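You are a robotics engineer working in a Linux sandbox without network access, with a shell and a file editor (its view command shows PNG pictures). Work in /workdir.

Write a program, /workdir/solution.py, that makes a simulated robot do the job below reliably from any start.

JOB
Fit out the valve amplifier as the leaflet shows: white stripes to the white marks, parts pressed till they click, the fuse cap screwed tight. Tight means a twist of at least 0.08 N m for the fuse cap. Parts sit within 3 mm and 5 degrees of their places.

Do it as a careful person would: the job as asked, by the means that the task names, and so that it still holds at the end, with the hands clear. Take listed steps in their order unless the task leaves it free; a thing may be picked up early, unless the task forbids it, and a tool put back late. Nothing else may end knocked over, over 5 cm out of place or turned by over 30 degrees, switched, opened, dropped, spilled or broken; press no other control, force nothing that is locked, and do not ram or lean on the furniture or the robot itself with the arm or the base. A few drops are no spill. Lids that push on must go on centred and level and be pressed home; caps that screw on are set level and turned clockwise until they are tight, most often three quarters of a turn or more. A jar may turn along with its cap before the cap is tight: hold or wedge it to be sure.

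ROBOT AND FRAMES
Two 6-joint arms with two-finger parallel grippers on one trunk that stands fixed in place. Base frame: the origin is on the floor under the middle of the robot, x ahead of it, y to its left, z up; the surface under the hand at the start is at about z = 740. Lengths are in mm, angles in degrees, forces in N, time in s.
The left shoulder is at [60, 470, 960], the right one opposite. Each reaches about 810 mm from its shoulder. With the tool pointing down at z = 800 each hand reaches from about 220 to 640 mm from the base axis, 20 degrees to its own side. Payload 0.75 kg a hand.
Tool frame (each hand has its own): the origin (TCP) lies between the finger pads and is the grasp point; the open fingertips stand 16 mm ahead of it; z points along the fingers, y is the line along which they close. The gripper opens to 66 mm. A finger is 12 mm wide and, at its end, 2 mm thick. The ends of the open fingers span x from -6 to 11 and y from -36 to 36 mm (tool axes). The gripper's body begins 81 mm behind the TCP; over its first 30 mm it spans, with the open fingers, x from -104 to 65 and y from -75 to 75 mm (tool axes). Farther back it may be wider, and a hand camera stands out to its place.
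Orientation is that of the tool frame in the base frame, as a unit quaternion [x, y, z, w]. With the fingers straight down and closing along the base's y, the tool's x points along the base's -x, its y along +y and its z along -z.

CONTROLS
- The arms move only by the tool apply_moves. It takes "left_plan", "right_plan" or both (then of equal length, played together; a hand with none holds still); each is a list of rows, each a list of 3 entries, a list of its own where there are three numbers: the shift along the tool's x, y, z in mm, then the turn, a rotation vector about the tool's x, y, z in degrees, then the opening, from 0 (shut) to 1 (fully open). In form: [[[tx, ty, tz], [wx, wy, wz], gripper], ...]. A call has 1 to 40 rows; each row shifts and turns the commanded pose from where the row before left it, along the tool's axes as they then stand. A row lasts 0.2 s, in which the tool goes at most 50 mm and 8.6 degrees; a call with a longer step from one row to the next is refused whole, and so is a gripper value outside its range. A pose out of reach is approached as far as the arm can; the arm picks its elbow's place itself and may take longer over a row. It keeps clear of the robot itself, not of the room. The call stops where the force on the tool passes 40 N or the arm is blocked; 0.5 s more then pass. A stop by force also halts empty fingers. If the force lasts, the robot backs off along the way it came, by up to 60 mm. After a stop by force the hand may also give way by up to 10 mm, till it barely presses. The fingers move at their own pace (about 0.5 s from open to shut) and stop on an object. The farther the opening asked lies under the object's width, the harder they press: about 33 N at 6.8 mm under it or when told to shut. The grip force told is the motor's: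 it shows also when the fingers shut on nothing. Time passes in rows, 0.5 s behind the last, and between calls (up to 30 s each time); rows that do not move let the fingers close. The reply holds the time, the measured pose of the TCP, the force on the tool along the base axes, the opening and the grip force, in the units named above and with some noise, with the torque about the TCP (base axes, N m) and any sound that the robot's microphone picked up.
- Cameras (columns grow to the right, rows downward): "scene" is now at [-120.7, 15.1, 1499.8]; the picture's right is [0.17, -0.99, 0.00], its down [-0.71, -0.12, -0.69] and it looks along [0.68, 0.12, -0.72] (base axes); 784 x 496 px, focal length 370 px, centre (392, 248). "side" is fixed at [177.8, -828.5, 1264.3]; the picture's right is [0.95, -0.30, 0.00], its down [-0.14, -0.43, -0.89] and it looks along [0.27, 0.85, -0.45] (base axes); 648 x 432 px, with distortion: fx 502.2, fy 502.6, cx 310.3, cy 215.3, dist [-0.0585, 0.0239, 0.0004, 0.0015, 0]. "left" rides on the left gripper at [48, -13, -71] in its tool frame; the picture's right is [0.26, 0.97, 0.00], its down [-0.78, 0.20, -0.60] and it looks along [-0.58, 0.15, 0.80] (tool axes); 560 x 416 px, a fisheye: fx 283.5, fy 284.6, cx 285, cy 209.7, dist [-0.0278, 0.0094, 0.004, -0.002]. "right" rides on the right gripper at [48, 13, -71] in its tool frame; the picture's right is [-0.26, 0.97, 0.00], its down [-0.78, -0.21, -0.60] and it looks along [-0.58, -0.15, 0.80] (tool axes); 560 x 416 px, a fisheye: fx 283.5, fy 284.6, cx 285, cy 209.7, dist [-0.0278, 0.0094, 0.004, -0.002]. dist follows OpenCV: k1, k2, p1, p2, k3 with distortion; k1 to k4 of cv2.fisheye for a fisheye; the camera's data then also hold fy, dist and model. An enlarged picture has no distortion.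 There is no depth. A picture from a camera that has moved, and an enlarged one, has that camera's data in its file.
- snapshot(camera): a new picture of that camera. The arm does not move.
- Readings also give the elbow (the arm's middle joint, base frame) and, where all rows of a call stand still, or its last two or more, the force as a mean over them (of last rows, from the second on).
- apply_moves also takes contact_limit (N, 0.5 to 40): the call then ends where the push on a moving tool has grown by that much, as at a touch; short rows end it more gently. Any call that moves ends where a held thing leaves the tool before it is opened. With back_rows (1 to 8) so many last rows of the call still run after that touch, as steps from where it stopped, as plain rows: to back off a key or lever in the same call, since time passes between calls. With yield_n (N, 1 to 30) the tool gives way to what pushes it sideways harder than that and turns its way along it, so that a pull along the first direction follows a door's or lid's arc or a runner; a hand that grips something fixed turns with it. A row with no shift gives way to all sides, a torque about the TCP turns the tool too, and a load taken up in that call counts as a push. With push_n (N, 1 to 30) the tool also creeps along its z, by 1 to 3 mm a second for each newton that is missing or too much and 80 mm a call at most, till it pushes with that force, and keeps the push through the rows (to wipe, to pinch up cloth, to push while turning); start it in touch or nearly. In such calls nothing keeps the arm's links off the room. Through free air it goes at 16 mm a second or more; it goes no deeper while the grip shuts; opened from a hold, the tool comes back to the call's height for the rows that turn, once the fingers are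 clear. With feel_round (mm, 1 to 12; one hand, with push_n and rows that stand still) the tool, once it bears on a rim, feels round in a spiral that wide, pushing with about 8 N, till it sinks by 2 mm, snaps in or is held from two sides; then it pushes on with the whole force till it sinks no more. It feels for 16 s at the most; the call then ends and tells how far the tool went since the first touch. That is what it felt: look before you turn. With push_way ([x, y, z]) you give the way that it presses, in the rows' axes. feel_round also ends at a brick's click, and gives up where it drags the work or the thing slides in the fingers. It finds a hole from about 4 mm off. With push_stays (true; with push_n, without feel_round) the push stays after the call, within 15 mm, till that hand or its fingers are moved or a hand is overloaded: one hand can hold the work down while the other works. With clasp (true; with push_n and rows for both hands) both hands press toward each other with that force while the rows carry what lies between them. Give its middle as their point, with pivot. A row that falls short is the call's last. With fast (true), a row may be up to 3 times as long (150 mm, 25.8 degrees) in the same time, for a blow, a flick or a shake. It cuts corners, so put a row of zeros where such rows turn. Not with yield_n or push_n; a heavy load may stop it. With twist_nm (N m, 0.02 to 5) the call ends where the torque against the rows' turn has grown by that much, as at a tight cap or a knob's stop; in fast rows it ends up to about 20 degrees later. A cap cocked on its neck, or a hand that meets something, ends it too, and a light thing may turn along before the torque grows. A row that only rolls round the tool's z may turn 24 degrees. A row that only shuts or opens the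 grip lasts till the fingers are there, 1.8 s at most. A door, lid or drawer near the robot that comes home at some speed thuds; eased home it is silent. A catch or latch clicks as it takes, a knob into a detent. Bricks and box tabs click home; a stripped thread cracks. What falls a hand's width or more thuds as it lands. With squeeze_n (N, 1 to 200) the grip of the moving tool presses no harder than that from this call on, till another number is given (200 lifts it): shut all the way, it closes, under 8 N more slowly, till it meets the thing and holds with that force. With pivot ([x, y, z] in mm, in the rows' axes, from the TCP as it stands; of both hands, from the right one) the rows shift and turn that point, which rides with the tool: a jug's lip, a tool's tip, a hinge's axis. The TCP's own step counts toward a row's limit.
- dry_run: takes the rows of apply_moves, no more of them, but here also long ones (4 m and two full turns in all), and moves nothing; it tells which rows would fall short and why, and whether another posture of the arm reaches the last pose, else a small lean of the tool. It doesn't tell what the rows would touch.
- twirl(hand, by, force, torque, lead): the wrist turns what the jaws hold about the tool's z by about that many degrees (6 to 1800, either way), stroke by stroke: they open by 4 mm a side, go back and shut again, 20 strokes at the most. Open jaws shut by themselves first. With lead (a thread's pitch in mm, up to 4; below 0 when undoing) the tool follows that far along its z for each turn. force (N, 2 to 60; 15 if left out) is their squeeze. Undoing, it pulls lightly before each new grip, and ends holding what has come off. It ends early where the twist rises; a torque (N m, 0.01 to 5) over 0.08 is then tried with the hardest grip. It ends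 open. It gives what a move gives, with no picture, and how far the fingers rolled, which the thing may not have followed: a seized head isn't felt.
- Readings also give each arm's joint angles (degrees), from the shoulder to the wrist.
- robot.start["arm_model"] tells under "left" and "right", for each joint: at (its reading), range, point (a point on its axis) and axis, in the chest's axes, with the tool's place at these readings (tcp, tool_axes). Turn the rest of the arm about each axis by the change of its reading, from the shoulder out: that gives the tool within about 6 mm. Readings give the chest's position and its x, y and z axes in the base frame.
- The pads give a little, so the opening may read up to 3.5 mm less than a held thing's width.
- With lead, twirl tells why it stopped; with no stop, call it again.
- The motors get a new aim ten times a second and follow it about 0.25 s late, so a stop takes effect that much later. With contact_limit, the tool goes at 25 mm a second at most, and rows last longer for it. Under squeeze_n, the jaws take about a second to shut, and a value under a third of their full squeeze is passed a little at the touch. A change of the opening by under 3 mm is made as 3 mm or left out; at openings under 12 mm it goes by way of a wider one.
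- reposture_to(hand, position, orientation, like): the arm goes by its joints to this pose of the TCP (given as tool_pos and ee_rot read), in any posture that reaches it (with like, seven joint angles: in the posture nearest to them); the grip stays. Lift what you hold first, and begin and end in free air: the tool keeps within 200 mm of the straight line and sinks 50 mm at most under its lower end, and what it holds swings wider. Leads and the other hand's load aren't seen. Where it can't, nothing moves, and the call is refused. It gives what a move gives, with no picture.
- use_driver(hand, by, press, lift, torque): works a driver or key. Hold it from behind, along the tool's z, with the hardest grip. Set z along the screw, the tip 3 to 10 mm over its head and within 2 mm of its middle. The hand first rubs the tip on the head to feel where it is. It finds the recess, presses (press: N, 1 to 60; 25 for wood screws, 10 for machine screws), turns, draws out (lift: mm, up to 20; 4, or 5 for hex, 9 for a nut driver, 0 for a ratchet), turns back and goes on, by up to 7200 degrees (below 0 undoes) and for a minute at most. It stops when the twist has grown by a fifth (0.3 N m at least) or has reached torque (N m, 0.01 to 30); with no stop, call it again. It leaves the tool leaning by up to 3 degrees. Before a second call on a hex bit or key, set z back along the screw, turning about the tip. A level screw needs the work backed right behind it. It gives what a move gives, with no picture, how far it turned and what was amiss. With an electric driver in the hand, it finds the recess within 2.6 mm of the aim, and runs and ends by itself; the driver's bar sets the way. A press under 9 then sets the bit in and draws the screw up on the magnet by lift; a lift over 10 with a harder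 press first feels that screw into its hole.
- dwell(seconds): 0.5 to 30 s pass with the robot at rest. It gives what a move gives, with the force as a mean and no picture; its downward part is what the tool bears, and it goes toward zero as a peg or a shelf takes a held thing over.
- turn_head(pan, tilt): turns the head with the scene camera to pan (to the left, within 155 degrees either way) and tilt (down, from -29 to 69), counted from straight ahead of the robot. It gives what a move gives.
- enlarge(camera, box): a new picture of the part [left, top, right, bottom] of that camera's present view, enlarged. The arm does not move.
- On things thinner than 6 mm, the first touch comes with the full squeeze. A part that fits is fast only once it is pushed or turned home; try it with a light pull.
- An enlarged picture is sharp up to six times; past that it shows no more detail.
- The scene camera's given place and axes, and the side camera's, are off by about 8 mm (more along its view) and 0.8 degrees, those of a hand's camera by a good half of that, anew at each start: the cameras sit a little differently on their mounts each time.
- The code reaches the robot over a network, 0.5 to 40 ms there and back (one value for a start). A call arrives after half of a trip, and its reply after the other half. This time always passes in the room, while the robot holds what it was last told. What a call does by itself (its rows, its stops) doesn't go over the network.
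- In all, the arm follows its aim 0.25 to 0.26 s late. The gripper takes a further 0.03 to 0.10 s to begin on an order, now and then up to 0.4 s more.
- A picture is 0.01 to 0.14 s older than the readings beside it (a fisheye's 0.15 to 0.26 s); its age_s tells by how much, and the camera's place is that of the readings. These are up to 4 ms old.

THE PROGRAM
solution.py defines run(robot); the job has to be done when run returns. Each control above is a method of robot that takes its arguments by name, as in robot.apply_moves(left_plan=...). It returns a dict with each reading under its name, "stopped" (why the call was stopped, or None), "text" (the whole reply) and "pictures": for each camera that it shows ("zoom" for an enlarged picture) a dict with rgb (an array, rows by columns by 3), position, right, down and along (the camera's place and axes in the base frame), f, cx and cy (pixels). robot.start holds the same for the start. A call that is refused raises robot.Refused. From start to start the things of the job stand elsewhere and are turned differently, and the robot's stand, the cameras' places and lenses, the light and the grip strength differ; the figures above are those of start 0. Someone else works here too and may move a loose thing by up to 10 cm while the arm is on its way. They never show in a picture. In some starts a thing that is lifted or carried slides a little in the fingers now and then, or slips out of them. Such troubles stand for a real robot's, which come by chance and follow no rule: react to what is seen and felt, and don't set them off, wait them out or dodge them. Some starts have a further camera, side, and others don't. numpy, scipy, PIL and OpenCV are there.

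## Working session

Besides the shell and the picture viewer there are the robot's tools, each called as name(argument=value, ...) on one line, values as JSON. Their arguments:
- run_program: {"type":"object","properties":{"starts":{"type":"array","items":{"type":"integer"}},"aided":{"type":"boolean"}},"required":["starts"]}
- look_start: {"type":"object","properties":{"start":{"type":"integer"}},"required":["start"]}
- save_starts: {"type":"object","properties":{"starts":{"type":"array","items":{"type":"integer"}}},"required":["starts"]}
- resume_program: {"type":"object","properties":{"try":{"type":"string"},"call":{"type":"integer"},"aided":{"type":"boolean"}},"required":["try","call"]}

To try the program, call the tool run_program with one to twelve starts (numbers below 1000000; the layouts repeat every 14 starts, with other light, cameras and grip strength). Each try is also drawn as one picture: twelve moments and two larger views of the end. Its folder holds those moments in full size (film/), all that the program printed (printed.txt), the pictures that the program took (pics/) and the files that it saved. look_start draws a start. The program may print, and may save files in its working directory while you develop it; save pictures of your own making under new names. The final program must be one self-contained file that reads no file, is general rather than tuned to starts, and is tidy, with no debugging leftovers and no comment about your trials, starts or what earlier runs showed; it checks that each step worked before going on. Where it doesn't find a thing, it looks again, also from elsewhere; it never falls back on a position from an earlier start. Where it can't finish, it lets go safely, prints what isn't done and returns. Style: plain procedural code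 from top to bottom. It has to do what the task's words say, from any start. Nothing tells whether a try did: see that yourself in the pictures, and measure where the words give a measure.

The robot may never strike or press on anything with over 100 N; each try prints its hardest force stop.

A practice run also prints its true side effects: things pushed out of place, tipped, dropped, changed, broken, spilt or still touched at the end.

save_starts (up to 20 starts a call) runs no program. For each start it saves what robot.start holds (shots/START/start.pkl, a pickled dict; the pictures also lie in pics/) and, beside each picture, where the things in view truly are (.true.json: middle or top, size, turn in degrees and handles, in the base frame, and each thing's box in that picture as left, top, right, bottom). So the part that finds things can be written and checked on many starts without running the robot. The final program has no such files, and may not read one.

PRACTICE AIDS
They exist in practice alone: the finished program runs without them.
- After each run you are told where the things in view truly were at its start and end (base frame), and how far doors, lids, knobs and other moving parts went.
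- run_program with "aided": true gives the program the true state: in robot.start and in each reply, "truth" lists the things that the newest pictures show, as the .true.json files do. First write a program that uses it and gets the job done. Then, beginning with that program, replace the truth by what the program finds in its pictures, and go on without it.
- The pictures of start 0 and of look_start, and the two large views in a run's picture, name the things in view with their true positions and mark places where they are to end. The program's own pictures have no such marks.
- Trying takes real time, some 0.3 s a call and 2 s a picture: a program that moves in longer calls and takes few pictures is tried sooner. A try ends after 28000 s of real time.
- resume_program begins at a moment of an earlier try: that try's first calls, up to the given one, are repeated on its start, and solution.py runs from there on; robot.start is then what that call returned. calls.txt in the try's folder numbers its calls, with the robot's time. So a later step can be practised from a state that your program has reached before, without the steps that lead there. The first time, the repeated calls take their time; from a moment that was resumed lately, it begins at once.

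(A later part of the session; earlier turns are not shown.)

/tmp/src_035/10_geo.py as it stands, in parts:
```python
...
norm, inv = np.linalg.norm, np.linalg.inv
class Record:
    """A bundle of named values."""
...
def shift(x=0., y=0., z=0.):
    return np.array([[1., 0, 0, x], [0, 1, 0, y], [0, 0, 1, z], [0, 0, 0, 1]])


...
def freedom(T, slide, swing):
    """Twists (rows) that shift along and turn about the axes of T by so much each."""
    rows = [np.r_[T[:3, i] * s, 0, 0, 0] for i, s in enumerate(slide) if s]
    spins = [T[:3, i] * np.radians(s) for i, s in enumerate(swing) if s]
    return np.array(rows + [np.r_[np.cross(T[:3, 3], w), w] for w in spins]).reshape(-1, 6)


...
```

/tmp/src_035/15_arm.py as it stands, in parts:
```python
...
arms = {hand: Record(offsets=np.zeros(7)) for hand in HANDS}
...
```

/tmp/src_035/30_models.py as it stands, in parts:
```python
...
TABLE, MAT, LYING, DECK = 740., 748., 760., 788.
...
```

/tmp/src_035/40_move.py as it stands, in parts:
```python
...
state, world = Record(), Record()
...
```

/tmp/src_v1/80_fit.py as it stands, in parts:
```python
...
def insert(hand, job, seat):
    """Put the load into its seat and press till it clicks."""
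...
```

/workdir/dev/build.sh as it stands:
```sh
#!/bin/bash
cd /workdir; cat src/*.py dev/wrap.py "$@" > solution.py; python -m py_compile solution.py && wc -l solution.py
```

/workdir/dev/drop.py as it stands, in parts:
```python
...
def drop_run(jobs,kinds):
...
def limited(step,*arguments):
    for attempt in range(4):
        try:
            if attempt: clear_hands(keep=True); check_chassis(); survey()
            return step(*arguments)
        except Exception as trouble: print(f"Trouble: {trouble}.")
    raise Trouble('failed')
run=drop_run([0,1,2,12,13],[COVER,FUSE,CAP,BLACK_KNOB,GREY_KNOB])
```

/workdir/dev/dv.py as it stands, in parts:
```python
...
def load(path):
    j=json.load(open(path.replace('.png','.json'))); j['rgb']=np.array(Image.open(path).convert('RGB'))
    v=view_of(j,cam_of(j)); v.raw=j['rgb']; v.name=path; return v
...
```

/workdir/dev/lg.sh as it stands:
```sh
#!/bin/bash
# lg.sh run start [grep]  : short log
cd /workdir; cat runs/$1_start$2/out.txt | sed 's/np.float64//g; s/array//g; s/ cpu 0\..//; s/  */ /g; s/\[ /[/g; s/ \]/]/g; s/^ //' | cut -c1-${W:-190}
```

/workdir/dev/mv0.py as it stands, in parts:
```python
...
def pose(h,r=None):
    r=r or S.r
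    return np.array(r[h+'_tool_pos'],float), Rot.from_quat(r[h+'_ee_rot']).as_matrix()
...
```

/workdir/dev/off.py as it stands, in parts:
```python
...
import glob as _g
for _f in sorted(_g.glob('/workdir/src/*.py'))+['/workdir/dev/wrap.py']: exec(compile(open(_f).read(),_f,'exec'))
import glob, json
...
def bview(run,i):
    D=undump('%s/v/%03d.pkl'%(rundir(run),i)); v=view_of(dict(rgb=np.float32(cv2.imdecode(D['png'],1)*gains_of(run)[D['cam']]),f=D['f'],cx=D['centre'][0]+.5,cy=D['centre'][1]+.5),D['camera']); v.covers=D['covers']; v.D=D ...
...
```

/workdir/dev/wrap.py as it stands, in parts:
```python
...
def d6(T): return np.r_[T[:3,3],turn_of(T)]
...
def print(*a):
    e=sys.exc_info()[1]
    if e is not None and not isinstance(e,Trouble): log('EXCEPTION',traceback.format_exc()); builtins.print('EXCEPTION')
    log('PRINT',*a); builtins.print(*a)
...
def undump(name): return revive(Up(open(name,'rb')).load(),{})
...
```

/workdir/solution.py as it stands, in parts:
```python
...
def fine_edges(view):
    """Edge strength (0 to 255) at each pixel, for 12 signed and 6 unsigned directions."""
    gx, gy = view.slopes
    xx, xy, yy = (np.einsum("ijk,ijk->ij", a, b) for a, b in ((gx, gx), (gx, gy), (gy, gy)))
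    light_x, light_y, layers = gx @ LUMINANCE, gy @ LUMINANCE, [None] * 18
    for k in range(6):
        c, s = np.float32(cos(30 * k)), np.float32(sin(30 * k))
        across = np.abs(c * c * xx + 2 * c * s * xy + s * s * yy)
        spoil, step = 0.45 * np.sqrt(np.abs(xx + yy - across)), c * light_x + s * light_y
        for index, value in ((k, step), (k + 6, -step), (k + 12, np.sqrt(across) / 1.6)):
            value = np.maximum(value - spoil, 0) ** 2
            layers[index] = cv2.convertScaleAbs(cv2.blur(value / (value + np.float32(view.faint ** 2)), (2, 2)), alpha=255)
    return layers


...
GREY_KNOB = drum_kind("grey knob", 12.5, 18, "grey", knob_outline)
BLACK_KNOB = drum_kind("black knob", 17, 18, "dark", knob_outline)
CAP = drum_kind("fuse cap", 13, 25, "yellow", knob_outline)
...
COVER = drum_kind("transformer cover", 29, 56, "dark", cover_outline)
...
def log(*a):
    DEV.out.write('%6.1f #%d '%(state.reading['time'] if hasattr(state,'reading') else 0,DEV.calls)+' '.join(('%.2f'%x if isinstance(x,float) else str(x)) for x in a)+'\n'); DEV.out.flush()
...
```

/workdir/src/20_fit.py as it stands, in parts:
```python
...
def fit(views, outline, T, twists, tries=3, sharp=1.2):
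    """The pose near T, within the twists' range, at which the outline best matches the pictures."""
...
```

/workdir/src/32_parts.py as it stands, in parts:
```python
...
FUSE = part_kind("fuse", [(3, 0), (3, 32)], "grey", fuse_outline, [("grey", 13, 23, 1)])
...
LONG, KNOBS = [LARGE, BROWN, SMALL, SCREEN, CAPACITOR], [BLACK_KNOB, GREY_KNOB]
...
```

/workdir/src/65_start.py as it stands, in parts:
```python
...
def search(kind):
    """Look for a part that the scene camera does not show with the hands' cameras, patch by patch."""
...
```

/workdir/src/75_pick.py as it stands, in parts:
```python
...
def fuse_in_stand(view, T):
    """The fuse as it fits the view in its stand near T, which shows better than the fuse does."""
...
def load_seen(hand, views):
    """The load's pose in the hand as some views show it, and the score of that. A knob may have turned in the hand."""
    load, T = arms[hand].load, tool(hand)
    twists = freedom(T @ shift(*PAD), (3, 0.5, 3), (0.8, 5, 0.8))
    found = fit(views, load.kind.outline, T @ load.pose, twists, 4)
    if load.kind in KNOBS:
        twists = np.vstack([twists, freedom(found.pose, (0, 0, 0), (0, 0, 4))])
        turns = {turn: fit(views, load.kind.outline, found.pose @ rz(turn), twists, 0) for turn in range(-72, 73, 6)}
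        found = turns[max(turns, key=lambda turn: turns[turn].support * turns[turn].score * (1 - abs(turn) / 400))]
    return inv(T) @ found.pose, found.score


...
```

```bash
cd /workdir; export OMP_NUM_THREADS=1 OPENBLAS_NUM_THREADS=1; cat > /tmp/e3.py <<'E'
import sys; sys.path.insert(0,'/workdir/dev'); from sub import *
sub('src/75_pick.py','''    if load.kind in KNOBS:
        twists = np.vstack''','''    if load.kind in KNOBS and found.support > 16:
        twists = np.vstack''')
E
python /tmp/e3.py; grep -h -B1 "  twist" runs/03[456]_*/out.txt | grep -o "sup [0-9]*" | sort -k2 -n | head -8 | tr '\n' ' '
# regression of the new fuse outline: in the stand, and in the hand
cat > /tmp/f4.py <<'E'
exec(open('/workdir/dev/off.py').read())
for d in sorted(glob.glob('/workdir/runs/03[456]_start*')):
    if not os.path.exists(d+'/out.txt'): continue
    L=open(d+'/out.txt').read().splitlines(); job=None
    for j,l in enumerate(L):
        m=re.search(r'JOB (\d+)',l)
        if m: job=int(m.group(1))
        if job!=1: continue
        m=re.search(r'look_closely v(\d+) fuse standing (\S+)',l)
        if m:
            v=bview(d,int(m.group(1)))
            if v.D['by']=='part_view':
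                world.chassis=v.D['chassis']; p=[q for q in v.D['loose'] if q.kind is FUSE][0]
                f=fuse_in_stand(v,shift(*p.pose[:2,3],MAT)); print(d[-12:],'stand',m.group(2),'->','%d/%d'%(100*f.edges,100*f.score))
        m=re.search(r'fit v(\d+) (\w+) (load_seen|seat_error) score (\S+) sup (\d+)',l)
        if m:
            i=int(m.group(1)); hand=m.group(2); vs=[]; who=m.group(3)
            for k in (i,i+1):
                p='%s/v/%03d_%s.pkl'%(d,k,who)
                if os.path.exists(p) and (k==i or undump('%s/v/%03d.pkl'%(d,k))['cam']=='scene'):
                    v=bview(d,k); D=undump(p); v.covers=D['covers']; v.camera=D['camera']; vs.append(v)
            T0=D['T']
            if who=='load_seen':
                tl=vs[0].D['tools'][hand]; tool=lambda h:tl
                arms[hand].load=Record(kind=FUSE,pose=inv(tl)@T0); p,s=load_seen(hand,vs); p=tl@p
            else:
                f=fit(vs[:1], FUSE.outline, T0, freedom(T0, (1.5, 1.5, 4), (1, 1, 0)), 4); p,s=f.pose,f.score
            print('   ',who,i,'old',m.group(4),m.group(5),d6(inv(T0)@D['pose'])[:5],'new %.2f'%s,d6(inv(T0)@p)[:5])
E
python /tmp/f4.py | head -90
```

```text
sup 7 sup 31 sup 41 sup 48 sup 49 sup 50 sup 50 sup 50 034_start142 stand 41/68s -> 48/73
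    load_seen 50 old 0.63 38 [ 0.2 -0.3  1.5  4.3 -0. ] new 0.76 [ 0.1 -0.7  1.9  0.2  0.2]
    load_seen 53 old 0.73 31 [-0.1 -1.  -0.6 -7.3 -0. ] new 0.88 [-0.1 -0.4  0.2 -4.5  0.2]
    seat_error 55 old 0.72 19 [-0.1  0.1  0.4 -0.3 -0.2] new 0.61 [ 0.1  0.1 -0.2 -0.2  0.1]
034_start146 stand 38/71s -> 45/78
    load_seen 49 old 0.49 32 [ 1.1  0.2  1.1  0.5 -2.7] new 0.66 [0.7 0.2 2.  0.6 0.1]
    load_seen 52 old 0.68 25 [-0.2  0.1 -0.9  0.2  0. ] new 0.82 [-0.4 -0.1  0.4 -0.1  2.1]
    seat_error 54 old 0.75 24 [-1.1  0.7 -0.3 -0.2 -0.3] new 0.88 [-0.1  0.3  1.9 -0.2 -0.2]
035_start140 stand 43/82s -> 63/107
    load_seen 47 old 0.41 22 [-3.5  1.1 -0.5  2.5  8.9] new 0.62 [-2.4  0.7  0.8 -0.1 -0.3]
    load_seen 50 old 0.42 11 [ 2.3 -0.7 -0.8  0.1 -1.2] new 0.60 [-1.1  0.5  0.   0.4 -1.4]
    seat_error 52 old 0.59 27 [ 0.  -0.2  0.7 -0.1 -0.1] new 0.76 [ 0.8  0.3  2.9 -0.   0.1]
    seat_error 53 old 0.57 21 [ 0.  -0.2  0.7 -0.1 -0.1] new 0.76 [ 0.1 -0.   0.2 -0.  -0. ]
035_start141 stand 35/66s -> 37/69
    load_seen 49 old 0.48 36 [-0.5 -0.7  1.6  2.9 -3.3] new 0.68 [-0.9 -0.9  2.  -0.6  1.1]
    load_seen 52 old 0.66 32 [-0.5 -0.6 -1.5 -6.4  6.1] new 0.81 [-0.2 -0.3 -0.3 -4.   4.5]
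    seat_error 54 old 0.71 16 [0.7 0.1 0.3 0.2 0.3] new 0.67 [ 0.4 -0.4  2.5 -0.   0.1]
035_start143 stand 39/67s -> 52/73
    load_seen 48 old 0.54 39 [ 1.1 -1.4  1.5 -2.6 -1.8] new 0.78 [ 0.7 -0.6  1.5  0.  -0.4]
    load_seen 51 old 0.55 28 [-0.3 -0.2 -2.   4.4  2.1] new 0.73 [ 0.3 -1.1 -0.9 -2.4 -0.6]
    seat_error 53 old 0.65 22 [ 0.4  0.4  1.9 -0.3 -0.1] new 0.71 [ 0.5  0.2  1.7 -0.3  0.1]
035_start144 stand 31/63s -> 42/69
    load_seen 57 old 0.45 19 [-0.1 -0.3 -1.  -2.5  1.4] new 0.76 [-0.5 -0.2  1.1  0.2  0.6]
    load_seen 60 old 0.66 19 [ 0.1  0.3 -1.4 -0.5  0.7] new 0.79 [-1.5 -1.9  1.3 -2.   1.7]
    seat_error 62 old 0.75 23 [-0.4  0.8  1.  -0.2 -0.3] new 0.79 [-0.4  0.1  2.5 -0.2 -0.2]
035_start145 stand 28/65s -> 43/75
    load_seen 56 old 0.48 43 [ 0.5 -0.3  1.1 -0.5 -0.3] new 0.68 [ 0.2 -0.1  1.7  0.1  0.4]
    load_seen 59 old 0.59 39 [ 0.   0.1 -0.6 -0.5 -0.5] new 0.74 [-0.4  0.4 -0.4  0.1  0.1]
    seat_error 61 old 0.66 22 [-0.9  0.7  0.3 -0.6 -0.1] new 0.69 [-0.2 -0.3  2.6 -0.5 -0. ]
035_start148 stand 31/63s -> 49/71
    load_seen 49 old 0.60 41 [ 0.1 -1.3  1.2 -1.   0.7] new 0.75 [-0.1 -0.9  1.5 -0.3  0.9]
    load_seen 52 old 0.73 32 [ 0.2  0.  -0.9 -2.6 -1.4] new 0.91 [-0.1  0.5 -0.2  0.2  0.1]
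    seat_error 54 old 0.74 24 [-0.3  0.7  0.9 -0.4 -0.1] new 0.78 [-0.1  0.1  1.8 -0.3 -0. ]
035_start149 stand 38/67s -> 48/71
    load_seen 55 old 0.47 26 [ 0.5 -1.5  0.5 -2.6 -0.5] new 0.73 [ 0.3 -0.8  0.5 -0.1  0.1]
    load_seen 58 old 0.52 15 [-0.2 -0.6  1.8  2.9  1. ] new 0.59 [ 0.1 -2.2  3.3 -8.2 -1.5]
    seat_error 60 old 0.58 19 [-0.1  1.1  1.4 -0.2  0. ] new 0.66 [-0.1  0.5  2.5 -0.3  0.1]
035_start151 stand 40/72s -> 47/77
    load_seen 53 old 0.60 44 [ 0.9 -0.4  0.3 -1.6 -2.9] new 0.74 [ 0.5 -0.2  1.3 -0.1 -0.2]
    load_seen 56 old 0.75 31 [-0.1  0.1 -0.7 -0.5 -0.4] new 0.77 [-0.4  0.   0.6  0.7  2.6]
    seat_error 58 old 0.66 20 [-1.1  0.7 -0.7 -0.3 -0.2] new 0.78 [-0.2  0.1  1.5 -0.3 -0. ]
035_start153 stand 33/61s -> 40/65
    load_seen 47 old 0.60 35 [-0.   0.1  0.5  3.3 -3.5] new 0.78 [-0.4 -0.2  1.1  0.  -0.1]
    load_seen 50 old 0.67 29 [-0.5 -0.7 -0.6 -5.3  4.8] new 0.85 [-0.3 -0.4  0.4 -3.7  3.6]
    seat_error 52 old 0.60 15 [ 0.3 -0.6 -0.5 -0.1  0. ] new 0.63 [ 0.5 -0.6 -0.6 -0.   0.2]
036_start154 stand 45/88s -> 73/118
036_start155 stand 42/67s -> 50/71
    load_seen 65 old 0.50 27 [-3.  -0.4 -0.3 -0.3  9.5] new 0.67 [ 1.1 -0.1 -0.5  0.3 -2.7]
    load_seen 66 old 0.43 22 [ 6.5  0.2 -0.6  0.1 -5.9] new 0.50 [ 0.5 -0.   0.5  0.1 -9. ]
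    load_seen 69 old 0.41 27 [ 4.4  0.7  2.7  0.3 -6.9] new 0.61 [ 1.7  0.4  1.1  0.4 -9. ]
    load_seen 72 old 0.43 28 [-0.  -0.1  0.3 -0.5  2. ] new 0.54 [-2.7 -0.4 -0.8 -0.2  0.4]
    load_seen 75 old 0.48 27 [ 2.2  0.1  0.5  0.  -2.9] new 0.55 [ 1.2 -0.1  0.7  0.3 -4. ]
    seat_error 77 old 0.56 24 [-0.6  0.2  1.9 -0.1 -0.2] new 0.72 [-0.3  0.3  0.5 -0.4  0. ]
036_start156 stand 42/66s -> 51/71
    load_seen 75 old 0.45 14 [-1.9  0.4  1.7 -0.2  3.7] new 0.51 [-0.7  0.3  2.  -0.2  2.5]
036_start157 stand 40/67s -> 53/74
    load_seen 65 old 0.51 36 [ 1.3 -1.4  1.4 -3.  -1.9] new 0.76 [ 1.  -0.6  1.4 -0.3 -0.7]
    load_seen 68 old 0.75 32 [-0.   0.6 -1.5 -0.6 -0.3] new 0.90 [-0.3  0.9 -0.5  2.1  1. ]
    seat_error 70 old 0.72 24 [-0.   0.5  0.2 -0.3 -0.1] new 0.78 [ 0.1 -0.1  1.3 -0.2 -0. ]
036_start158 stand 40/64s -> 48/69
    load_seen 78 old 0.54 22 [ 1.2  0.6  0.1 -0.5  0.4] new 0.65 [-0.5  0.1 -2.2  0.2 -2.1]
    load_seen 81 old 0.47 18 [-0.6 -0.2  1.2 -0.2  2.3] new 0.74 [ 0.4  0.   1.   0.  -0.6]
    load_seen 84 old 0.63 17 [-0.7 -0.2  1.3 -0.2 -0.1] new 0.81 [ 0.8  0.2 -0.3  0.2 -2.3]
    seat_error 86 old 0.63 20 [ 1.2 -0.1  1.2 -0.1 -0.1] new 0.73 [ 0.5 -0.4  2.6  0.1  0.1]
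036_start159 stand 31/65s -> 55/78
    load_seen 84 old 0.52 26 [ 0.3 -0.3 -0.1 -0.5 -0.2] new 0.73 [-0.5 -0.3 -0.6 -0.4  0.1]
    load_seen 87 old 0.59 21 [ 1.2 -0.2  1.6  0.  -2.5] new 0.65 [  2.8  -0.3   3.9  -0.4 -11.2]
    seat_error 89 old 0.65 20 [-1.5  0.2 -0.2  0.1 -0. ] new 0.69 [-0.5  0.4  1.7  0.3 -0.1]
036_start160 stand 37/72s -> 51/82
    load_seen 80 old 0.51 12 [ 0.3  0.1  1.7  0.4 -3.4] new 0.84 [-0.7 -0.   1.3 -0.3 -0.9]
    load_seen 83 old 0.43 21 [-3.5 -0.1 -0.6 -0.5  2.5] new 0.66 [-3.5  0.1  1.1 -0.   5.9]
    load_seen 86 old 0.66 28 [0.3 0.2 0.5 0.1 0.3] new 0.79 [-0.1  0.1  1.4  0.1  2.7]
    seat_error 88 old 0.61 23 [0.5 0.2 0.4 0.1 0.1] new 0.75 [ 0.2  0.4  2.4 -0.2  0.3]
    seat_error 89 old 0.59 21 [0.5 0.2 0.4 0.1 0.1] new 0.81 [ 0.4  0.   0.1 -0.   0.1]
036_start161 stand 37/66s -> 51/72
    load_seen 74 old 0.53 10 [0.  0.2 1.4 0.1 6.1] new 0.63 [-0.1  0.3  1.3  0.1  6.6]
    load_seen 77 old 0.40 15 [-4.   0.1  2.   0.1  4.4] new 0.48 [-6.9 -1.   2.8 -1.2 12. ]
    load_seen 80 old 0.54 15 [-1.7 -0.6  2.3 -0.6  4.2] new 0.67 [-0.3 -0.1 -0.   0.2  2.4]
    seat_error 82 old 0.67 20 [ 1.4 -0.9  0.1  0.4 -0.3] new 0.69 [ 0.8 -1.4  1.8  0.2  0.1]
036_start164 stand 39/84s -> 61/106
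    load_seen 74 old 0.46 12 [-2.5  0.3 -0.1  0.2  4.7] new 0.78 [-1.7  0.1 -0.1  0.1 -0.8]
    load_seen 77 old 0.44 11 [ 1.7  0.4  1.9  0.4 -3.9] new 0.67 [ 1.7  0.2  1.5  0.  -3.2]
    load_seen 80 old 0.66 12 [-1.   0.1 -0.8  0.1  4.3] new 0.74 [-0.1 -0.1  0.2 -0.2  0.8]
    seat_error 82 old 0.80 18 [ 0.4  0.4  1.6 -0.3 -0. ] new 0.76 [-0.5 -0.1  1.1  0.1 -0.1]
036_start166 stand 33/70s -> 44/78
036_start166 stand 32/72s -> 43/82
    load_seen 64 old 0.48 35 [ 1.3 -0.1  0.5  0.1 -2. ] new 0.64 [ 1.  -0.1  1.2 -0.3 -0.6]
    load_seen 67 old 0.70 16 [-0.2  0.6  0.1  0.4 -0.5] new 0.76 [ 0.1  0.3 -0.9 -0.1 -1.3]
    seat_error 69 old 0.75 23 [-1.2  1.  -1.6 -0.2 -0.2] new 0.88 [-0.1  0.7  1.  -0.2 -0.1]
```

```bash
cd /workdir; python - <<'E'
s=open('dev/drop.py').read()
s=s.replace("run=drop_run([0,1,2,12,13],[COVER,FUSE,CAP,BLACK_KNOB,GREY_KNOB])","""_rev=cap_is_reversed
def cap_is_reversed(view,T):
    r=_rev(view,T); lying=abs(T[2,2])<.5; log('  reversed',r,'lying' if lying else ''); return r!=lying
run=drop_run([1,2],[FUSE,CAP])""").replace("range(4):\n        try:\n            if attempt: clear","range(6):\n        try:\n            if attempt: clear")
open('dev/drop2.py','w').write(s)
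E
sh dev/build.sh dev/tr.py dev/drop2.py; python -c "import ast;ast.parse(open('solution.py').read())"
```

```text
2889 solution.py
```

run_program(starts=[154,155,156,157,158,159,160,161,162,164], aided=true)

```text
start 154: the program ran to its end; ended at 414 s after 234 calls; force stops 0; side effects: none; picture: runs/037_start154/film.png
truly, at the start (base frame, mm): amplifier chassis middle [620.0, 65.0, 789.0], turned 91.0 degrees; fuse middle [555.0, -180.0, 764.0], turned -90.0 degrees; transformer cover middle [598.0, -350.0, 776.0], turned 171.0 degrees; large valve middle [577.0, 293.0, 767.0], turned 38.0 degrees; large valve middle [684.0, 298.0, 767.0], turned -158.0 degrees; brown-based valve middle [708.0, 477.0, 765.0], turned 171.0 degrees; small valve middle [571.0, 358.0, 758.0], turned -146.0 degrees; small valve middle [594.0, 449.0, 758.0], turned -35.0 degrees; valve screen middle [468.0, 372.0, 766.0], turned -107.0 degrees; valve screen middle [319.0, 301.0, 758.0], turned -102.0 degrees; capacitor middle [523.0, -269.0, 763.0], turned -98.0 degrees; capacitor middle [571.0, -231.0, 763.0], turned -79.0 degrees; grey knob middle [311.0, -138.0, 749.0], turned -17.0 degrees; black knob middle [318.0, -238.0, 749.0], turned 93.0 degrees; grey knob middle [436.0, -377.0, 757.0], turned -26.0 degrees; fuse cap middle [654.0, -225.0, 760.0], turned -150.0 degrees
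truly, at the end (base frame, mm): amplifier chassis middle [349.0, 50.0, 789.0], turned 90.0 degrees; fuse middle [287.0, 168.0, 804.0], turned -54.0 degrees; transformer cover middle [598.0, -350.0, 776.0], turned 171.0 degrees; large valve middle [577.0, 293.0, 767.0], turned 38.0 degrees; large valve middle [684.0, 298.0, 767.0], turned -158.0 degrees; brown-based valve middle [708.0, 477.0, 765.0], turned 171.0 degrees; small valve middle [571.0, 358.0, 758.0], turned -146.0 degrees; small valve middle [594.0, 449.0, 758.0], turned -35.0 degrees; valve screen middle [468.0, 372.0, 766.0], turned -107.0 degrees; valve screen middle [319.0, 301.0, 758.0], turned -102.0 degrees; capacitor middle [520.0, -268.0, 763.0], turned 154.0 degrees; capacitor middle [568.0, -231.0, 763.0], turned -176.0 degrees; grey knob middle [311.0, -138.0, 749.0], turned -17.0 degrees; black knob middle [318.0, -238.0, 749.0], turned 93.0 degrees; grey knob middle [436.0, -377.0, 757.0], turned -26.0 degrees; fuse cap middle [287.0, 168.0, 818.0], turned 15.0 degrees
Trouble: dropped on purpose.
Trouble: dropped on purpose.

start 155: the program ran to its end; ended at 445 s after 256 calls; force stops 0; side effects: none; picture: runs/037_start155/film.png
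truly, at the start (base frame, mm): amplifier chassis middle [602.0, 58.0, 789.0], turned -95.0 degrees; fuse middle [558.0, -207.0, 764.0], turned -91.0 degrees; transformer cover middle [554.0, -362.0, 776.0], turned -91.0 degrees; large valve middle [628.0, 436.0, 767.0], turned -137.0 degrees; large valve middle [532.0, 294.0, 767.0], turned -9.0 degrees; brown-based valve middle [787.0, 455.0, 755.0], turned 177.0 degrees; small valve middle [759.0, 403.0, 750.0], turned -116.0 degrees; small valve middle [557.0, 374.0, 758.0], turned -11.0 degrees; valve screen middle [446.0, 413.0, 766.0], turned 100.0 degrees; valve screen middle [331.0, 275.0, 758.0], turned 68.0 degrees; capacitor middle [602.0, -184.0, 763.0], turned -39.0 degrees; capacitor middle [676.0, -284.0, 763.0], turned -106.0 degrees; grey knob middle [426.0, -109.0, 749.0], turned -131.0 degrees; black knob middle [508.0, -283.0, 757.0], turned 77.0 degrees; grey knob middle [471.0, -338.0, 757.0], turned 39.0 degrees; fuse cap middle [645.0, -382.0, 760.0], turned -104.0 degrees
truly, at the end (base frame, mm): amplifier chassis middle [345.0, 27.0, 789.0], turned -90.0 degrees; fuse middle [407.0, -91.0, 804.0], turned 177.0 degrees; transformer cover middle [553.0, -363.0, 776.0], turned -91.0 degrees; large valve middle [628.0, 436.0, 767.0], turned -137.0 degrees; large valve middle [532.0, 294.0, 767.0], turned -9.0 degrees; brown-based valve middle [787.0, 455.0, 755.0], turned 177.0 degrees; small valve middle [759.0, 403.0, 750.0], turned -116.0 degrees; small valve middle [557.0, 374.0, 758.0], turned -11.0 degrees; valve screen middle [446.0, 413.0, 766.0], turned 100.0 degrees; valve screen middle [331.0, 275.0, 758.0], turned 68.0 degrees; capacitor middle [599.0, -187.0, 763.0], turned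 -93.0 degrees; capacitor middle [672.0, -285.0, 763.0], turned -161.0 degrees; grey knob middle [369.0, -164.0, 749.0], turned 61.0 degrees; black knob middle [506.0, -284.0, 757.0], turned 77.0 degrees; grey knob middle [470.0, -339.0, 757.0], turned 40.0 degrees; fuse cap middle [408.0, -91.0, 818.0], turned 30.0 degrees
Trouble: dropped on purpose.
Trouble: dropped on purpose.

start 156: the program ran to its end; ended at 313 s after 177 calls; force stops 0; side effects: none; picture: runs/037_start156/film.png
truly, at the start (base frame, mm): amplifier chassis middle [524.0, 44.0, 789.0], turned -168.0 degrees; fuse middle [555.0, -180.0, 764.0], turned -90.0 degrees; transformer cover middle [609.0, -327.0, 776.0], turned -83.0 degrees; large valve middle [568.0, 254.0, 768.0], turned -27.0 degrees; large valve middle [647.0, 421.0, 767.0], turned -114.0 degrees; brown-based valve middle [713.0, 403.0, 765.0], turned 122.0 degrees; small valve middle [685.0, 319.0, 758.0], turned 158.0 degrees; small valve middle [543.0, 397.0, 758.0], turned -172.0 degrees; valve screen middle [367.0, 306.0, 758.0], turned -165.0 degrees; valve screen middle [456.0, 365.0, 766.0], turned -80.0 degrees; capacitor middle [680.0, -209.0, 763.0], turned -175.0 degrees; capacitor middle [633.0, -242.0, 763.0], turned 124.0 degrees; grey knob middle [422.0, -145.0, 757.0], turned 15.0 degrees; black knob middle [496.0, -254.0, 757.0], turned -153.0 degrees; grey knob middle [281.0, -265.0, 749.0], turned 11.0 degrees; fuse cap middle [520.0, -337.0, 760.0], turned 5.0 degrees
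truly, at the end (base frame, mm): amplifier chassis middle [394.0, 27.0, 789.0], turned 179.0 degrees; fuse middle [275.0, -33.0, 804.0], turned -149.0 degrees; transformer cover middle [609.0, -327.0, 776.0], turned -83.0 degrees; large valve middle [568.0, 254.0, 768.0], turned -27.0 degrees; large valve middle [647.0, 421.0, 767.0], turned -114.0 degrees; brown-based valve middle [713.0, 403.0, 765.0], turned 122.0 degrees; small valve middle [685.0, 319.0, 758.0], turned 158.0 degrees; small valve middle [543.0, 397.0, 758.0], turned -172.0 degrees; valve screen middle [367.0, 306.0, 758.0], turned -165.0 degrees; valve screen middle [456.0, 365.0, 766.0], turned -80.0 degrees; capacitor middle [680.0, -209.0, 763.0], turned -175.0 degrees; capacitor middle [633.0, -241.0, 763.0], turned 124.0 degrees; grey knob middle [422.0, -145.0, 757.0], turned 15.0 degrees; black knob middle [496.0, -254.0, 757.0], turned -153.0 degrees; grey knob middle [281.0, -265.0, 749.0], turned 11.0 degrees; fuse cap middle [275.0, -33.0, 819.0], turned -143.0 degrees
Trouble: dropped on purpose.
Trouble: dropped on purpose.

start 157: the program ran to its end; ended at 348 s after 199 calls; force stops 0; side effects: none; picture: runs/037_start157/film.png
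truly, at the start (base frame, mm): amplifier chassis middle [557.0, 57.0, 789.0], turned -91.0 degrees; fuse middle [557.0, -194.0, 764.0], turned -88.0 degrees; transformer cover middle [562.0, -348.0, 776.0], turned -88.0 degrees; large valve middle [555.0, 368.0, 767.0], turned -55.0 degrees; large valve middle [615.0, 282.0, 768.0], turned 19.0 degrees; brown-based valve middle [645.0, 452.0, 796.0], turned 150.0 degrees; small valve middle [695.0, 221.0, 756.0], turned -133.0 degrees; small valve middle [537.0, 223.0, 750.0], turned -85.0 degrees; valve screen middle [429.0, 379.0, 765.0], turned -146.0 degrees; valve screen middle [441.0, 441.0, 766.0], turned 52.0 degrees; capacitor middle [687.0, -227.0, 763.0], turned 88.0 degrees; capacitor middle [650.0, -168.0, 763.0], turned -128.0 degrees; grey knob middle [491.0, -164.0, 757.0], turned -149.0 degrees; black knob middle [303.0, -303.0, 749.0], turned 89.0 degrees; grey knob middle [465.0, -388.0, 757.0], turned -145.0 degrees; fuse cap middle [624.0, -339.0, 760.0], turned 180.0 degrees
truly, at the end (base frame, mm): amplifier chassis middle [338.0, 35.0, 789.0], turned -90.0 degrees; fuse middle [399.0, -83.0, 804.0], turned -92.0 degrees; transformer cover middle [336.0, -372.0, 768.0], turned 30.0 degrees; large valve middle [555.0, 368.0, 767.0], turned -55.0 degrees; large valve middle [615.0, 282.0, 768.0], turned 19.0 degrees; brown-based valve middle [645.0, 452.0, 796.0], turned 150.0 degrees; small valve middle [695.0, 221.0, 756.0], turned -133.0 degrees; small valve middle [537.0, 223.0, 750.0], turned -85.0 degrees; valve screen middle [429.0, 379.0, 765.0], turned -146.0 degrees; valve screen middle [441.0, 441.0, 766.0], turned 52.0 degrees; capacitor middle [685.0, -226.0, 763.0], turned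 156.0 degrees; capacitor middle [648.0, -170.0, 763.0], turned -127.0 degrees; grey knob middle [491.0, -164.0, 757.0], turned -149.0 degrees; black knob middle [303.0, -303.0, 749.0], turned 89.0 degrees; grey knob middle [465.0, -388.0, 757.0], turned -145.0 degrees; fuse cap middle [399.0, -83.0, 819.0], turned 80.0 degrees
Trouble: dropped on purpose.
Trouble: dropped on purpose.

start 158: the program ran to its end; ended at 459 s after 296 calls; force stops 0; side effects: none; picture: runs/037_start158/film.png
truly, at the start (base frame, mm): amplifier chassis middle [576.0, 23.0, 789.0], turned 175.0 degrees; fuse middle [555.0, -180.0, 764.0], turned -90.0 degrees; transformer cover middle [553.0, -358.0, 776.0], turned -111.0 degrees; large valve middle [528.0, 251.0, 768.0], turned -61.0 degrees; large valve middle [709.0, 436.0, 767.0], turned -4.0 degrees; brown-based valve middle [579.0, 148.0, 755.0], turned -113.0 degrees; small valve middle [602.0, 383.0, 758.0], turned 31.0 degrees; small valve middle [584.0, 459.0, 758.0], turned 29.0 degrees; valve screen middle [453.0, 452.0, 766.0], turned 2.0 degrees; valve screen middle [467.0, 320.0, 786.0], turned -89.0 degrees; capacitor middle [656.0, -195.0, 763.0], turned -131.0 degrees; capacitor middle [700.0, -320.0, 763.0], turned -179.0 degrees; grey knob middle [428.0, -182.0, 757.0], turned 54.0 degrees; black knob middle [469.0, -292.0, 757.0], turned 149.0 degrees; grey knob middle [314.0, -237.0, 749.0], turned 107.0 degrees; fuse cap middle [627.0, -335.0, 760.0], turned 68.0 degrees
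truly, at the end (base frame, mm): amplifier chassis middle [403.0, 26.0, 789.0], turned 177.0 degrees; fuse middle [282.0, -31.0, 804.0], turned 39.0 degrees; transformer cover middle [553.0, -359.0, 776.0], turned -111.0 degrees; large valve middle [528.0, 251.0, 768.0], turned -61.0 degrees; large valve middle [709.0, 436.0, 767.0], turned -4.0 degrees; brown-based valve middle [579.0, 148.0, 755.0], turned -113.0 degrees; small valve middle [602.0, 383.0, 758.0], turned 31.0 degrees; small valve middle [584.0, 459.0, 758.0], turned 29.0 degrees; valve screen middle [453.0, 452.0, 766.0], turned 2.0 degrees; valve screen middle [467.0, 320.0, 786.0], turned -89.0 degrees; capacitor middle [654.0, -197.0, 763.0], turned -132.0 degrees; capacitor middle [697.0, -320.0, 763.0], turned 179.0 degrees; grey knob middle [428.0, -182.0, 757.0], turned 54.0 degrees; black knob middle [469.0, -292.0, 757.0], turned 149.0 degrees; grey knob middle [314.0, -237.0, 749.0], turned 107.0 degrees; fuse cap middle [282.0, -30.0, 818.0], turned -48.0 degrees
Trouble: dropped on purpose.
Trouble: the grasp on the fuse missed.
Trouble: dropped on purpose.

start 159: the program ran to its end; ended at 344 s after 208 calls; force stops 0; side effects: none; picture: runs/037_start159/film.png
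truly, at the start (base frame, mm): amplifier chassis middle [535.0, 50.0, 789.0], turned -153.0 degrees; fuse middle [555.0, -180.0, 764.0], turned -90.0 degrees; transformer cover middle [555.0, -335.0, 776.0], turned -90.0 degrees; large valve middle [589.0, 402.0, 767.0], turned 37.0 degrees; large valve middle [700.0, 305.0, 767.0], turned -163.0 degrees; brown-based valve middle [646.0, 433.0, 762.0], turned -98.0 degrees; small valve middle [543.0, 295.0, 758.0], turned -110.0 degrees; small valve middle [770.0, 436.0, 750.0], turned 142.0 degrees; valve screen middle [336.0, 280.0, 758.0], turned 42.0 degrees; valve screen middle [454.0, 387.0, 766.0], turned -65.0 degrees; capacitor middle [605.0, -231.0, 763.0], turned -144.0 degrees; capacitor middle [665.0, -381.0, 763.0], turned 155.0 degrees; grey knob middle [377.0, -173.0, 749.0], turned 120.0 degrees; black knob middle [480.0, -291.0, 757.0], turned -37.0 degrees; grey knob middle [483.0, -358.0, 757.0], turned -125.0 degrees; fuse cap middle [612.0, -166.0, 760.0], turned -44.0 degrees
truly, at the end (base frame, mm): amplifier chassis middle [415.0, 24.0, 789.0], turned -168.0 degrees; fuse middle [313.0, -60.0, 804.0], turned 54.0 degrees; transformer cover middle [555.0, -335.0, 776.0], turned -90.0 degrees; large valve middle [589.0, 402.0, 767.0], turned 37.0 degrees; large valve middle [700.0, 305.0, 767.0], turned -163.0 degrees; brown-based valve middle [646.0, 433.0, 762.0], turned -98.0 degrees; small valve middle [543.0, 295.0, 758.0], turned -110.0 degrees; small valve middle [770.0, 436.0, 750.0], turned 142.0 degrees; valve screen middle [336.0, 280.0, 758.0], turned 42.0 degrees; valve screen middle [454.0, 387.0, 766.0], turned -65.0 degrees; capacitor middle [602.0, -231.0, 763.0],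 turned 170.0 degrees; capacitor middle [665.0, -384.0, 763.0], turned -87.0 degrees; grey knob middle [377.0, -173.0, 749.0], turned 120.0 degrees; black knob middle [480.0, -291.0, 757.0], turned -37.0 degrees; grey knob middle [483.0, -358.0, 757.0], turned -125.0 degrees; fuse cap middle [313.0, -61.0, 818.0], turned 137.0 degrees
Trouble: dropped on purpose.
Trouble: dropped on purpose.

start 160: the program ran to its end; ended at 316 s after 188 calls; force stops 0; side effects: none; picture: runs/037_start160/film.png
truly, at the start (base frame, mm): amplifier chassis middle [550.0, 60.0, 789.0], turned -90.0 degrees; fuse middle [567.0, -172.0, 764.0], turned -89.0 degrees; transformer cover middle [572.0, -293.0, 776.0], turned -137.0 degrees; large valve middle [528.0, 446.0, 767.0], turned 42.0 degrees; large valve middle [685.0, 267.0, 768.0], turned -179.0 degrees; brown-based valve middle [675.0, 366.0, 762.0], turned 143.0 degrees; small valve middle [557.0, 251.0, 762.0], turned -140.0 degrees; small valve middle [624.0, 416.0, 758.0], turned 175.0 degrees; valve screen middle [453.0, 365.0, 766.0], turned 39.0 degrees; valve screen middle [353.0, 465.0, 758.0], turned 80.0 degrees; capacitor middle [691.0, -313.0, 763.0], turned 147.0 degrees; capacitor middle [677.0, -209.0, 763.0], turned 73.0 degrees; grey knob middle [334.0, -69.0, 749.0], turned 38.0 degrees; black knob middle [375.0, -346.0, 749.0], turned -81.0 degrees; grey knob middle [457.0, -346.0, 757.0], turned 164.0 degrees; fuse cap middle [616.0, -165.0, 760.0], turned 57.0 degrees
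truly, at the end (base frame, mm): amplifier chassis middle [339.0, 54.0, 789.0], turned -91.0 degrees; fuse middle [399.0, -64.0, 804.0], turned 178.0 degrees; transformer cover middle [572.0, -293.0, 776.0], turned -137.0 degrees; large valve middle [528.0, 446.0, 767.0], turned 42.0 degrees; large valve middle [685.0, 267.0, 768.0], turned -179.0 degrees; brown-based valve middle [675.0, 366.0, 762.0], turned 143.0 degrees; small valve middle [557.0, 251.0, 762.0], turned -140.0 degrees; small valve middle [624.0, 416.0, 758.0], turned 175.0 degrees; valve screen middle [453.0, 365.0, 766.0], turned 39.0 degrees; valve screen middle [353.0, 465.0, 758.0], turned 80.0 degrees; capacitor middle [691.0, -312.0, 763.0], turned 147.0 degrees; capacitor middle [677.0, -209.0, 763.0], turned 73.0 degrees; grey knob middle [336.0, -122.0, 749.0], turned -60.0 degrees; black knob middle [375.0, -346.0, 749.0], turned -81.0 degrees; grey knob middle [457.0, -345.0, 757.0], turned 164.0 degrees; fuse cap middle [399.0, -64.0, 818.0], turned -38.0 degrees
Trouble: dropped on purpose.
Trouble: dropped on purpose.

start 161: the program ran to its end; ended at 456 s after 270 calls; force stops 0; side effects: none; picture: runs/037_start161/film.png
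truly, at the start (base frame, mm): amplifier chassis middle [547.0, 84.0, 789.0], turned 178.0 degrees; fuse middle [531.0, -198.0, 764.0], turned -81.0 degrees; transformer cover middle [641.0, -214.0, 776.0], turned -150.0 degrees; large valve middle [520.0, 263.0, 771.0], turned 140.0 degrees; large valve middle [613.0, 470.0, 767.0], turned 141.0 degrees; brown-based valve middle [713.0, 437.0, 766.0], turned -83.0 degrees; small valve middle [668.0, 331.0, 758.0], turned -144.0 degrees; small valve middle [568.0, 341.0, 758.0], turned 83.0 degrees; valve screen middle [485.0, 374.0, 766.0], turned -17.0 degrees; valve screen middle [319.0, 233.0, 758.0], turned -95.0 degrees; capacitor middle [687.0, -307.0, 763.0], turned 123.0 degrees; capacitor middle [642.0, -367.0, 763.0], turned 98.0 degrees; grey knob middle [392.0, -83.0, 749.0], turned 66.0 degrees; black knob middle [469.0, -307.0, 757.0], turned 124.0 degrees; grey knob middle [462.0, -411.0, 757.0], turned -35.0 degrees; fuse cap middle [550.0, -356.0, 760.0], turned -154.0 degrees
truly, at the end (base frame, mm): amplifier chassis middle [399.0, 27.0, 789.0], turned -177.0 degrees; fuse middle [285.0, -42.0, 804.0], turned 69.0 degrees; transformer cover middle [641.0, -214.0, 776.0], turned -150.0 degrees; large valve middle [520.0, 263.0, 771.0], turned 140.0 degrees; large valve middle [613.0, 470.0, 767.0], turned 141.0 degrees; brown-based valve middle [713.0, 437.0, 766.0], turned -83.0 degrees; small valve middle [668.0, 331.0, 758.0], turned -144.0 degrees; small valve middle [568.0, 341.0, 758.0], turned 83.0 degrees; valve screen middle [485.0, 374.0, 766.0], turned -17.0 degrees; valve screen middle [319.0, 233.0, 758.0], turned -95.0 degrees; capacitor middle [690.0, -307.0, 763.0], turned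 -1.0 degrees; capacitor middle [640.0, -365.0, 763.0], turned 158.0 degrees; grey knob middle [345.0, -117.0, 749.0], turned 90.0 degrees; black knob middle [469.0, -307.0, 757.0], turned 123.0 degrees; grey knob middle [462.0, -411.0, 757.0], turned -35.0 degrees; fuse cap middle [285.0, -42.0, 818.0], turned 77.0 degrees
Trouble: dropped on purpose.
Trouble: dropped on purpose.

start 162: the program ran to its end; ended at 432 s after 245 calls; force stops 0; side effects: none; picture: runs/037_start162/film.png
truly, at the start (base frame, mm): amplifier chassis middle [554.0, 2.0, 789.0], turned -92.0 degrees; fuse middle [571.0, -241.0, 764.0], turned -93.0 degrees; transformer cover middle [635.0, -258.0, 776.0], turned 0.0 degrees; large valve middle [685.0, 419.0, 767.0], turned -173.0 degrees; large valve middle [704.0, 244.0, 768.0], turned 89.0 degrees; brown-based valve middle [583.0, 318.0, 763.0], turned -138.0 degrees; small valve middle [523.0, 264.0, 758.0], turned 150.0 degrees; small valve middle [532.0, 308.0, 758.0], turned 120.0 degrees; valve screen middle [354.0, 454.0, 758.0], turned 78.0 degrees; valve screen middle [327.0, 277.0, 758.0], turned -107.0 degrees; capacitor middle [699.0, -253.0, 763.0], turned -65.0 degrees; capacitor middle [530.0, -413.0, 763.0], turned -141.0 degrees; grey knob middle [338.0, -143.0, 749.0], turned 88.0 degrees; black knob middle [463.0, -303.0, 757.0], turned -67.0 degrees; grey knob middle [356.0, -362.0, 749.0], turned 101.0 degrees; fuse cap middle [538.0, -308.0, 760.0], turned -87.0 degrees
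truly, at the end (base frame, mm): amplifier chassis middle [346.0, 22.0, 789.0], turned -90.0 degrees; fuse middle [408.0, -95.0, 804.0], turned 21.0 degrees; transformer cover middle [635.0, -258.0, 776.0], turned 0.0 degrees; large valve middle [685.0, 419.0, 767.0], turned -173.0 degrees; large valve middle [704.0, 244.0, 768.0], turned 89.0 degrees; brown-based valve middle [583.0, 318.0, 763.0], turned -138.0 degrees; small valve middle [523.0, 264.0, 758.0], turned 150.0 degrees; small valve middle [532.0, 308.0, 758.0], turned 120.0 degrees; valve screen middle [354.0, 454.0, 758.0], turned 78.0 degrees; valve screen middle [327.0, 277.0, 758.0], turned -107.0 degrees; capacitor middle [699.0, -253.0, 763.0], turned -65.0 degrees; capacitor middle [530.0, -413.0, 763.0], turned -141.0 degrees; grey knob middle [347.0, -178.0, 749.0], turned -59.0 degrees; black knob middle [463.0, -303.0, 757.0], turned -67.0 degrees; grey knob middle [356.0, -362.0, 749.0], turned 101.0 degrees; fuse cap middle [408.0, -96.0, 818.0], turned 150.0 degrees
Trouble: dropped on purpose.
Trouble: dropped on purpose.

start 164: the program ran to its end; ended at 482 s after 251 calls; force stops 0; side effects: none; picture: runs/037_start164/film.png
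truly, at the start (base frame, mm): amplifier chassis middle [528.0, 93.0, 789.0], turned -2.0 degrees; fuse middle [560.0, -168.0, 764.0], turned -89.0 degrees; transformer cover middle [599.0, -306.0, 776.0], turned 87.0 degrees; large valve middle [549.0, 415.0, 767.0], turned -104.0 degrees; large valve middle [745.0, 379.0, 764.0], turned -67.0 degrees; brown-based valve middle [585.0, 255.0, 766.0], turned -129.0 degrees; small valve middle [545.0, 369.0, 758.0], turned -54.0 degrees; small valve middle [719.0, 322.0, 762.0], turned -82.0 degrees; valve screen middle [339.0, 278.0, 758.0], turned -63.0 degrees; valve screen middle [354.0, 383.0, 758.0], turned 114.0 degrees; capacitor middle [614.0, -179.0, 763.0], turned -91.0 degrees; capacitor middle [672.0, -343.0, 763.0], turned -168.0 degrees; grey knob middle [507.0, -192.0, 757.0], turned 41.0 degrees; black knob middle [450.0, -304.0, 757.0], turned 36.0 degrees; grey knob middle [345.0, -365.0, 749.0], turned -108.0 degrees; fuse cap middle [641.0, -240.0, 760.0], turned 169.0 degrees
truly, at the end (base frame, mm): amplifier chassis middle [400.0, 41.0, 789.0], turned 0.0 degrees; fuse middle [529.0, -195.0, 751.0], turned -34.0 degrees; transformer cover middle [533.0, -312.0, 776.0], turned 85.0 degrees; large valve middle [549.0, 415.0, 767.0], turned -104.0 degrees; large valve middle [745.0, 379.0, 764.0], turned -67.0 degrees; brown-based valve middle [585.0, 255.0, 766.0], turned -129.0 degrees; small valve middle [545.0, 369.0, 758.0], turned -54.0 degrees; small valve middle [719.0, 322.0, 762.0], turned -82.0 degrees; valve screen middle [339.0, 278.0, 758.0], turned -63.0 degrees; valve screen middle [354.0, 383.0, 758.0], turned 114.0 degrees; capacitor middle [613.0, -179.0, 763.0], turned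 -91.0 degrees; capacitor middle [672.0, -343.0, 763.0], turned -168.0 degrees; grey knob middle [506.0, -192.0, 757.0], turned 41.0 degrees; black knob middle [450.0, -304.0, 757.0], turned 36.0 degrees; grey knob middle [345.0, -365.0, 749.0], turned -108.0 degrees; fuse cap middle [518.0, 103.0, 818.0], turned 100.0 degrees
Trouble: dropped on purpose.
Trouble: the grasp on the fuse missed.
Trouble: there is no grasp on the fuse.
Trouble: there is no grasp on the fuse.
Trouble: there is no grasp on the fuse.
Trouble: there is no grasp on the fuse.
Trouble: dropped on purpose.
```

```bash
cd /workdir; grep -h "reversed" runs/037*/out.txt | sed 's/  */ /g' | tr '\n' ';'; echo; W=220 sh dev/lg.sh 037 164 | awk '/DROPPED fuse [0-9]/,/JOB 2/' | grep -v -E "PRINT|CHECKP|check_chassis|survey"; W=700 sh dev/lg.sh 037 164 | grep survey | grep -o "fuse/[^ ]*" | tr '\n' ' ';  W=220 sh dev/lg.sh 037 158 | awk '/DROPPED fuse [0-9]/,/JOB 2/' | grep -v -E "PRINT|CHECKP|check_chassis|survey|bear_down|chassis_fit|LOAD|load_seen"; W=700 sh dev/lg.sh 037 158 | grep survey | grep -o "fuse/[^ ]*" | tr '\n' ' '
```

```text
 261.8 #140 reversed False ; 302.1 #162 reversed False lying; 340.1 #185 reversed True ; 343.0 #187 reversed True ; 383.1 #208 reversed False ; 258.4 #145 reversed False ; 296.6 #165 reversed False lying; 315.7 #176 reversed False lying; 355.6 #200 reversed True ; 408.6 #227 reversed False ; 249.0 #135 reversed False ; 286.0 #155 reversed False ; 282.9 #154 reversed False ; 320.2 #175 reversed False ; 387.2 #244 reversed False ; 424.5 #266 reversed False ; 254.3 #150 reversed False ; 294.9 #174 reversed False ; 312.4 #185 reversed False ; 246.2 #139 reversed False ; 283.3 #160 reversed False ; 307.0 #178 reversed False ; 344.0 #200 reversed False lying; 383.3 #220 reversed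 True ; 386.4 #222 reversed True ; 426.1 #243 reversed False ; 429.6 #245 reversed False ; 271.7 #150 reversed False ; 308.7 #169 reversed True lying; 349.0 #191 reversed True ; 353.7 #193 reversed True ; 397.0 #215 reversed False ; 306.8 #147 reversed False ; 349.7 #172 reversed True lying; 356.4 #174 reversed False lying; 398.4 #199 reversed True ; 401.0 #201 reversed False ; 452.7 #225 reversed False ;
171.8 #89 DROPPED fuse 3 [([529.0, -195.0, 751.0], -34, 90)]
171.8 #89 TROUBLE dropped on purpose in ['run', 'limited', 'fit_part', 'fit_part', 'take', 'dropping']
174.2 #98 ======== JOB 1 fuse
174.2 #98 make_room [] 
202.1 #101 look_closely v40 fuse lying 61/29l 60/6l moved [4. 1. 0.] 2
209.0 #104 close_on ['left', (6.0)] (False, 0.0)
211.7 #106 TROUBLE the grasp on the fuse missed in ['fit_part', 'fit_part', 'take', 'dropping', 'pick_up']
219.2 #116 ======== JOB 1 fuse
219.2 #116 make_room [] cpu 1.1
219.2 #116 TROUBLE there is no grasp on the fuse in ['fit_part', 'fit_part', 'take', 'dropping', 'pick_up']
241.6 #125 ======== JOB 1 fuse
241.6 #125 make_room [] cpu 1.1
241.6 #125 TROUBLE there is no grasp on the fuse in ['fit_part', 'fit_part', 'take', 'dropping', 'pick_up']
262.7 #134 ======== JOB 1 fuse
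262.7 #134 make_room [] cpu 1.2
262.7 #134 TROUBLE there is no grasp on the fuse in ['fit_part', 'fit_part', 'take', 'dropping', 'pick_up']
283.0 #143 ======== JOB 1 fuse
283.0 #143 make_room [] cpu 1.0
283.0 #143 TROUBLE there is no grasp on the fuse in ['fit_part', 'fit_part', 'take', 'dropping', 'pick_up']
283.0 #143 TROUBLE failed in ['_run_module_as_main', '_run_code', '<module>', 'run', 'run', 'limited']
283.0 #143 FAILED fuse
302.3 #145 ======== JOB 2 fuse cap
fuse/s93(559,-167) fuse/s92(559,-167) fuse/l63(388,-6) fuse/l51(760,-247) fuse/l51(760,-247) fuse/l51(760,-247) fuse/l51(760,-247) fuse/l51(760,-247) 218.2 #119 DROPPED fuse 2 [([524.0, -203.0, 751.0], -65, 90)]
218.2 #119 TROUBLE dropped on purpose in ['run', 'limited', 'fit_part', 'fit_part', 'take', 'dropping']
220.9 #128 ======== JOB 1 fuse
220.9 #128 make_room [] 
245.4 #130 look_closely v40 fuse lying 82/82l 82/82l moved [-1. -0. 0.] 1
253.0 #136 close_on ['right', (6.0)] (False, 0.0)
255.1 #138 TROUBLE the grasp on the fuse missed in ['fit_part', 'fit_part', 'take', 'dropping', 'pick_up']
260.3 #148 ======== JOB 1 fuse
260.3 #148 make_room [] 
283.1 #150 look_closely v48 fuse lying 80/80l 79/79l moved [0. -0. -2.] 2
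288.4 #153 close_on ['right', (6.0)] (True, 4.9)
290.2 #154 pick_up [] ('fuse', 'right', 'z11 t-80 turn90', 'cost 14.7', False, ([545. , -298.3, 747.1]), 'q', ([19.8, 51.9, 60.4, -0.5, 74.8, -5.4])) cpu 1.5
290.2 #154 plan_handover ['right'] ('z31 t-0 turn90', 'cost 2.1', ([335.9, -69. , 1100.]))
295.3 #156 lies_as_it_did ['right'] (True, (0.82), 'z11 t-83 turn90')
302.7 #158 fit v50 left hand_over score 0.60 sup 15 moved [1.7 -0.5 0.7 0.2 1.8 -0.]
309.0 #163 close_on ['left', (6.0)] (True, 5.2)
319.2 #167 line_up ['left'] ('z31 t-0 turn90', 'q', ([67.2, 43.4, 60.7, 0.3, 75.8, -115.7]))
324.7 #174 sinks_past ['left', 20] True
330.3 #183 sinks_past ['left', 20] True
341.9 #198 sinks_past ['left', 20] False
349.9 #207 sinks_past ['left', 20] True
361.8 #222 sinks_past ['left', 20] False
370.6 #232 sinks_past ['left', 20] True
374.7 #237 press_home ['left'] 
377.2 #240 TRUE END fuse foot [-0.1 0.3 0.] yaw -138.00 tilt 180
377.2 #241 fit v81 left seat_error score 0.79 sup 15 moved [-0.1 -0.3 0.8 0.1 0.1 0.]
377.2 #241 seat_error ['left'] 0.81
377.2 #241 ======== JOB 2 fuse cap
fuse/s92(547,-176) fuse/s92(547,-176) fuse/l80(502,-207) fuse/l80(544,-298) 
```

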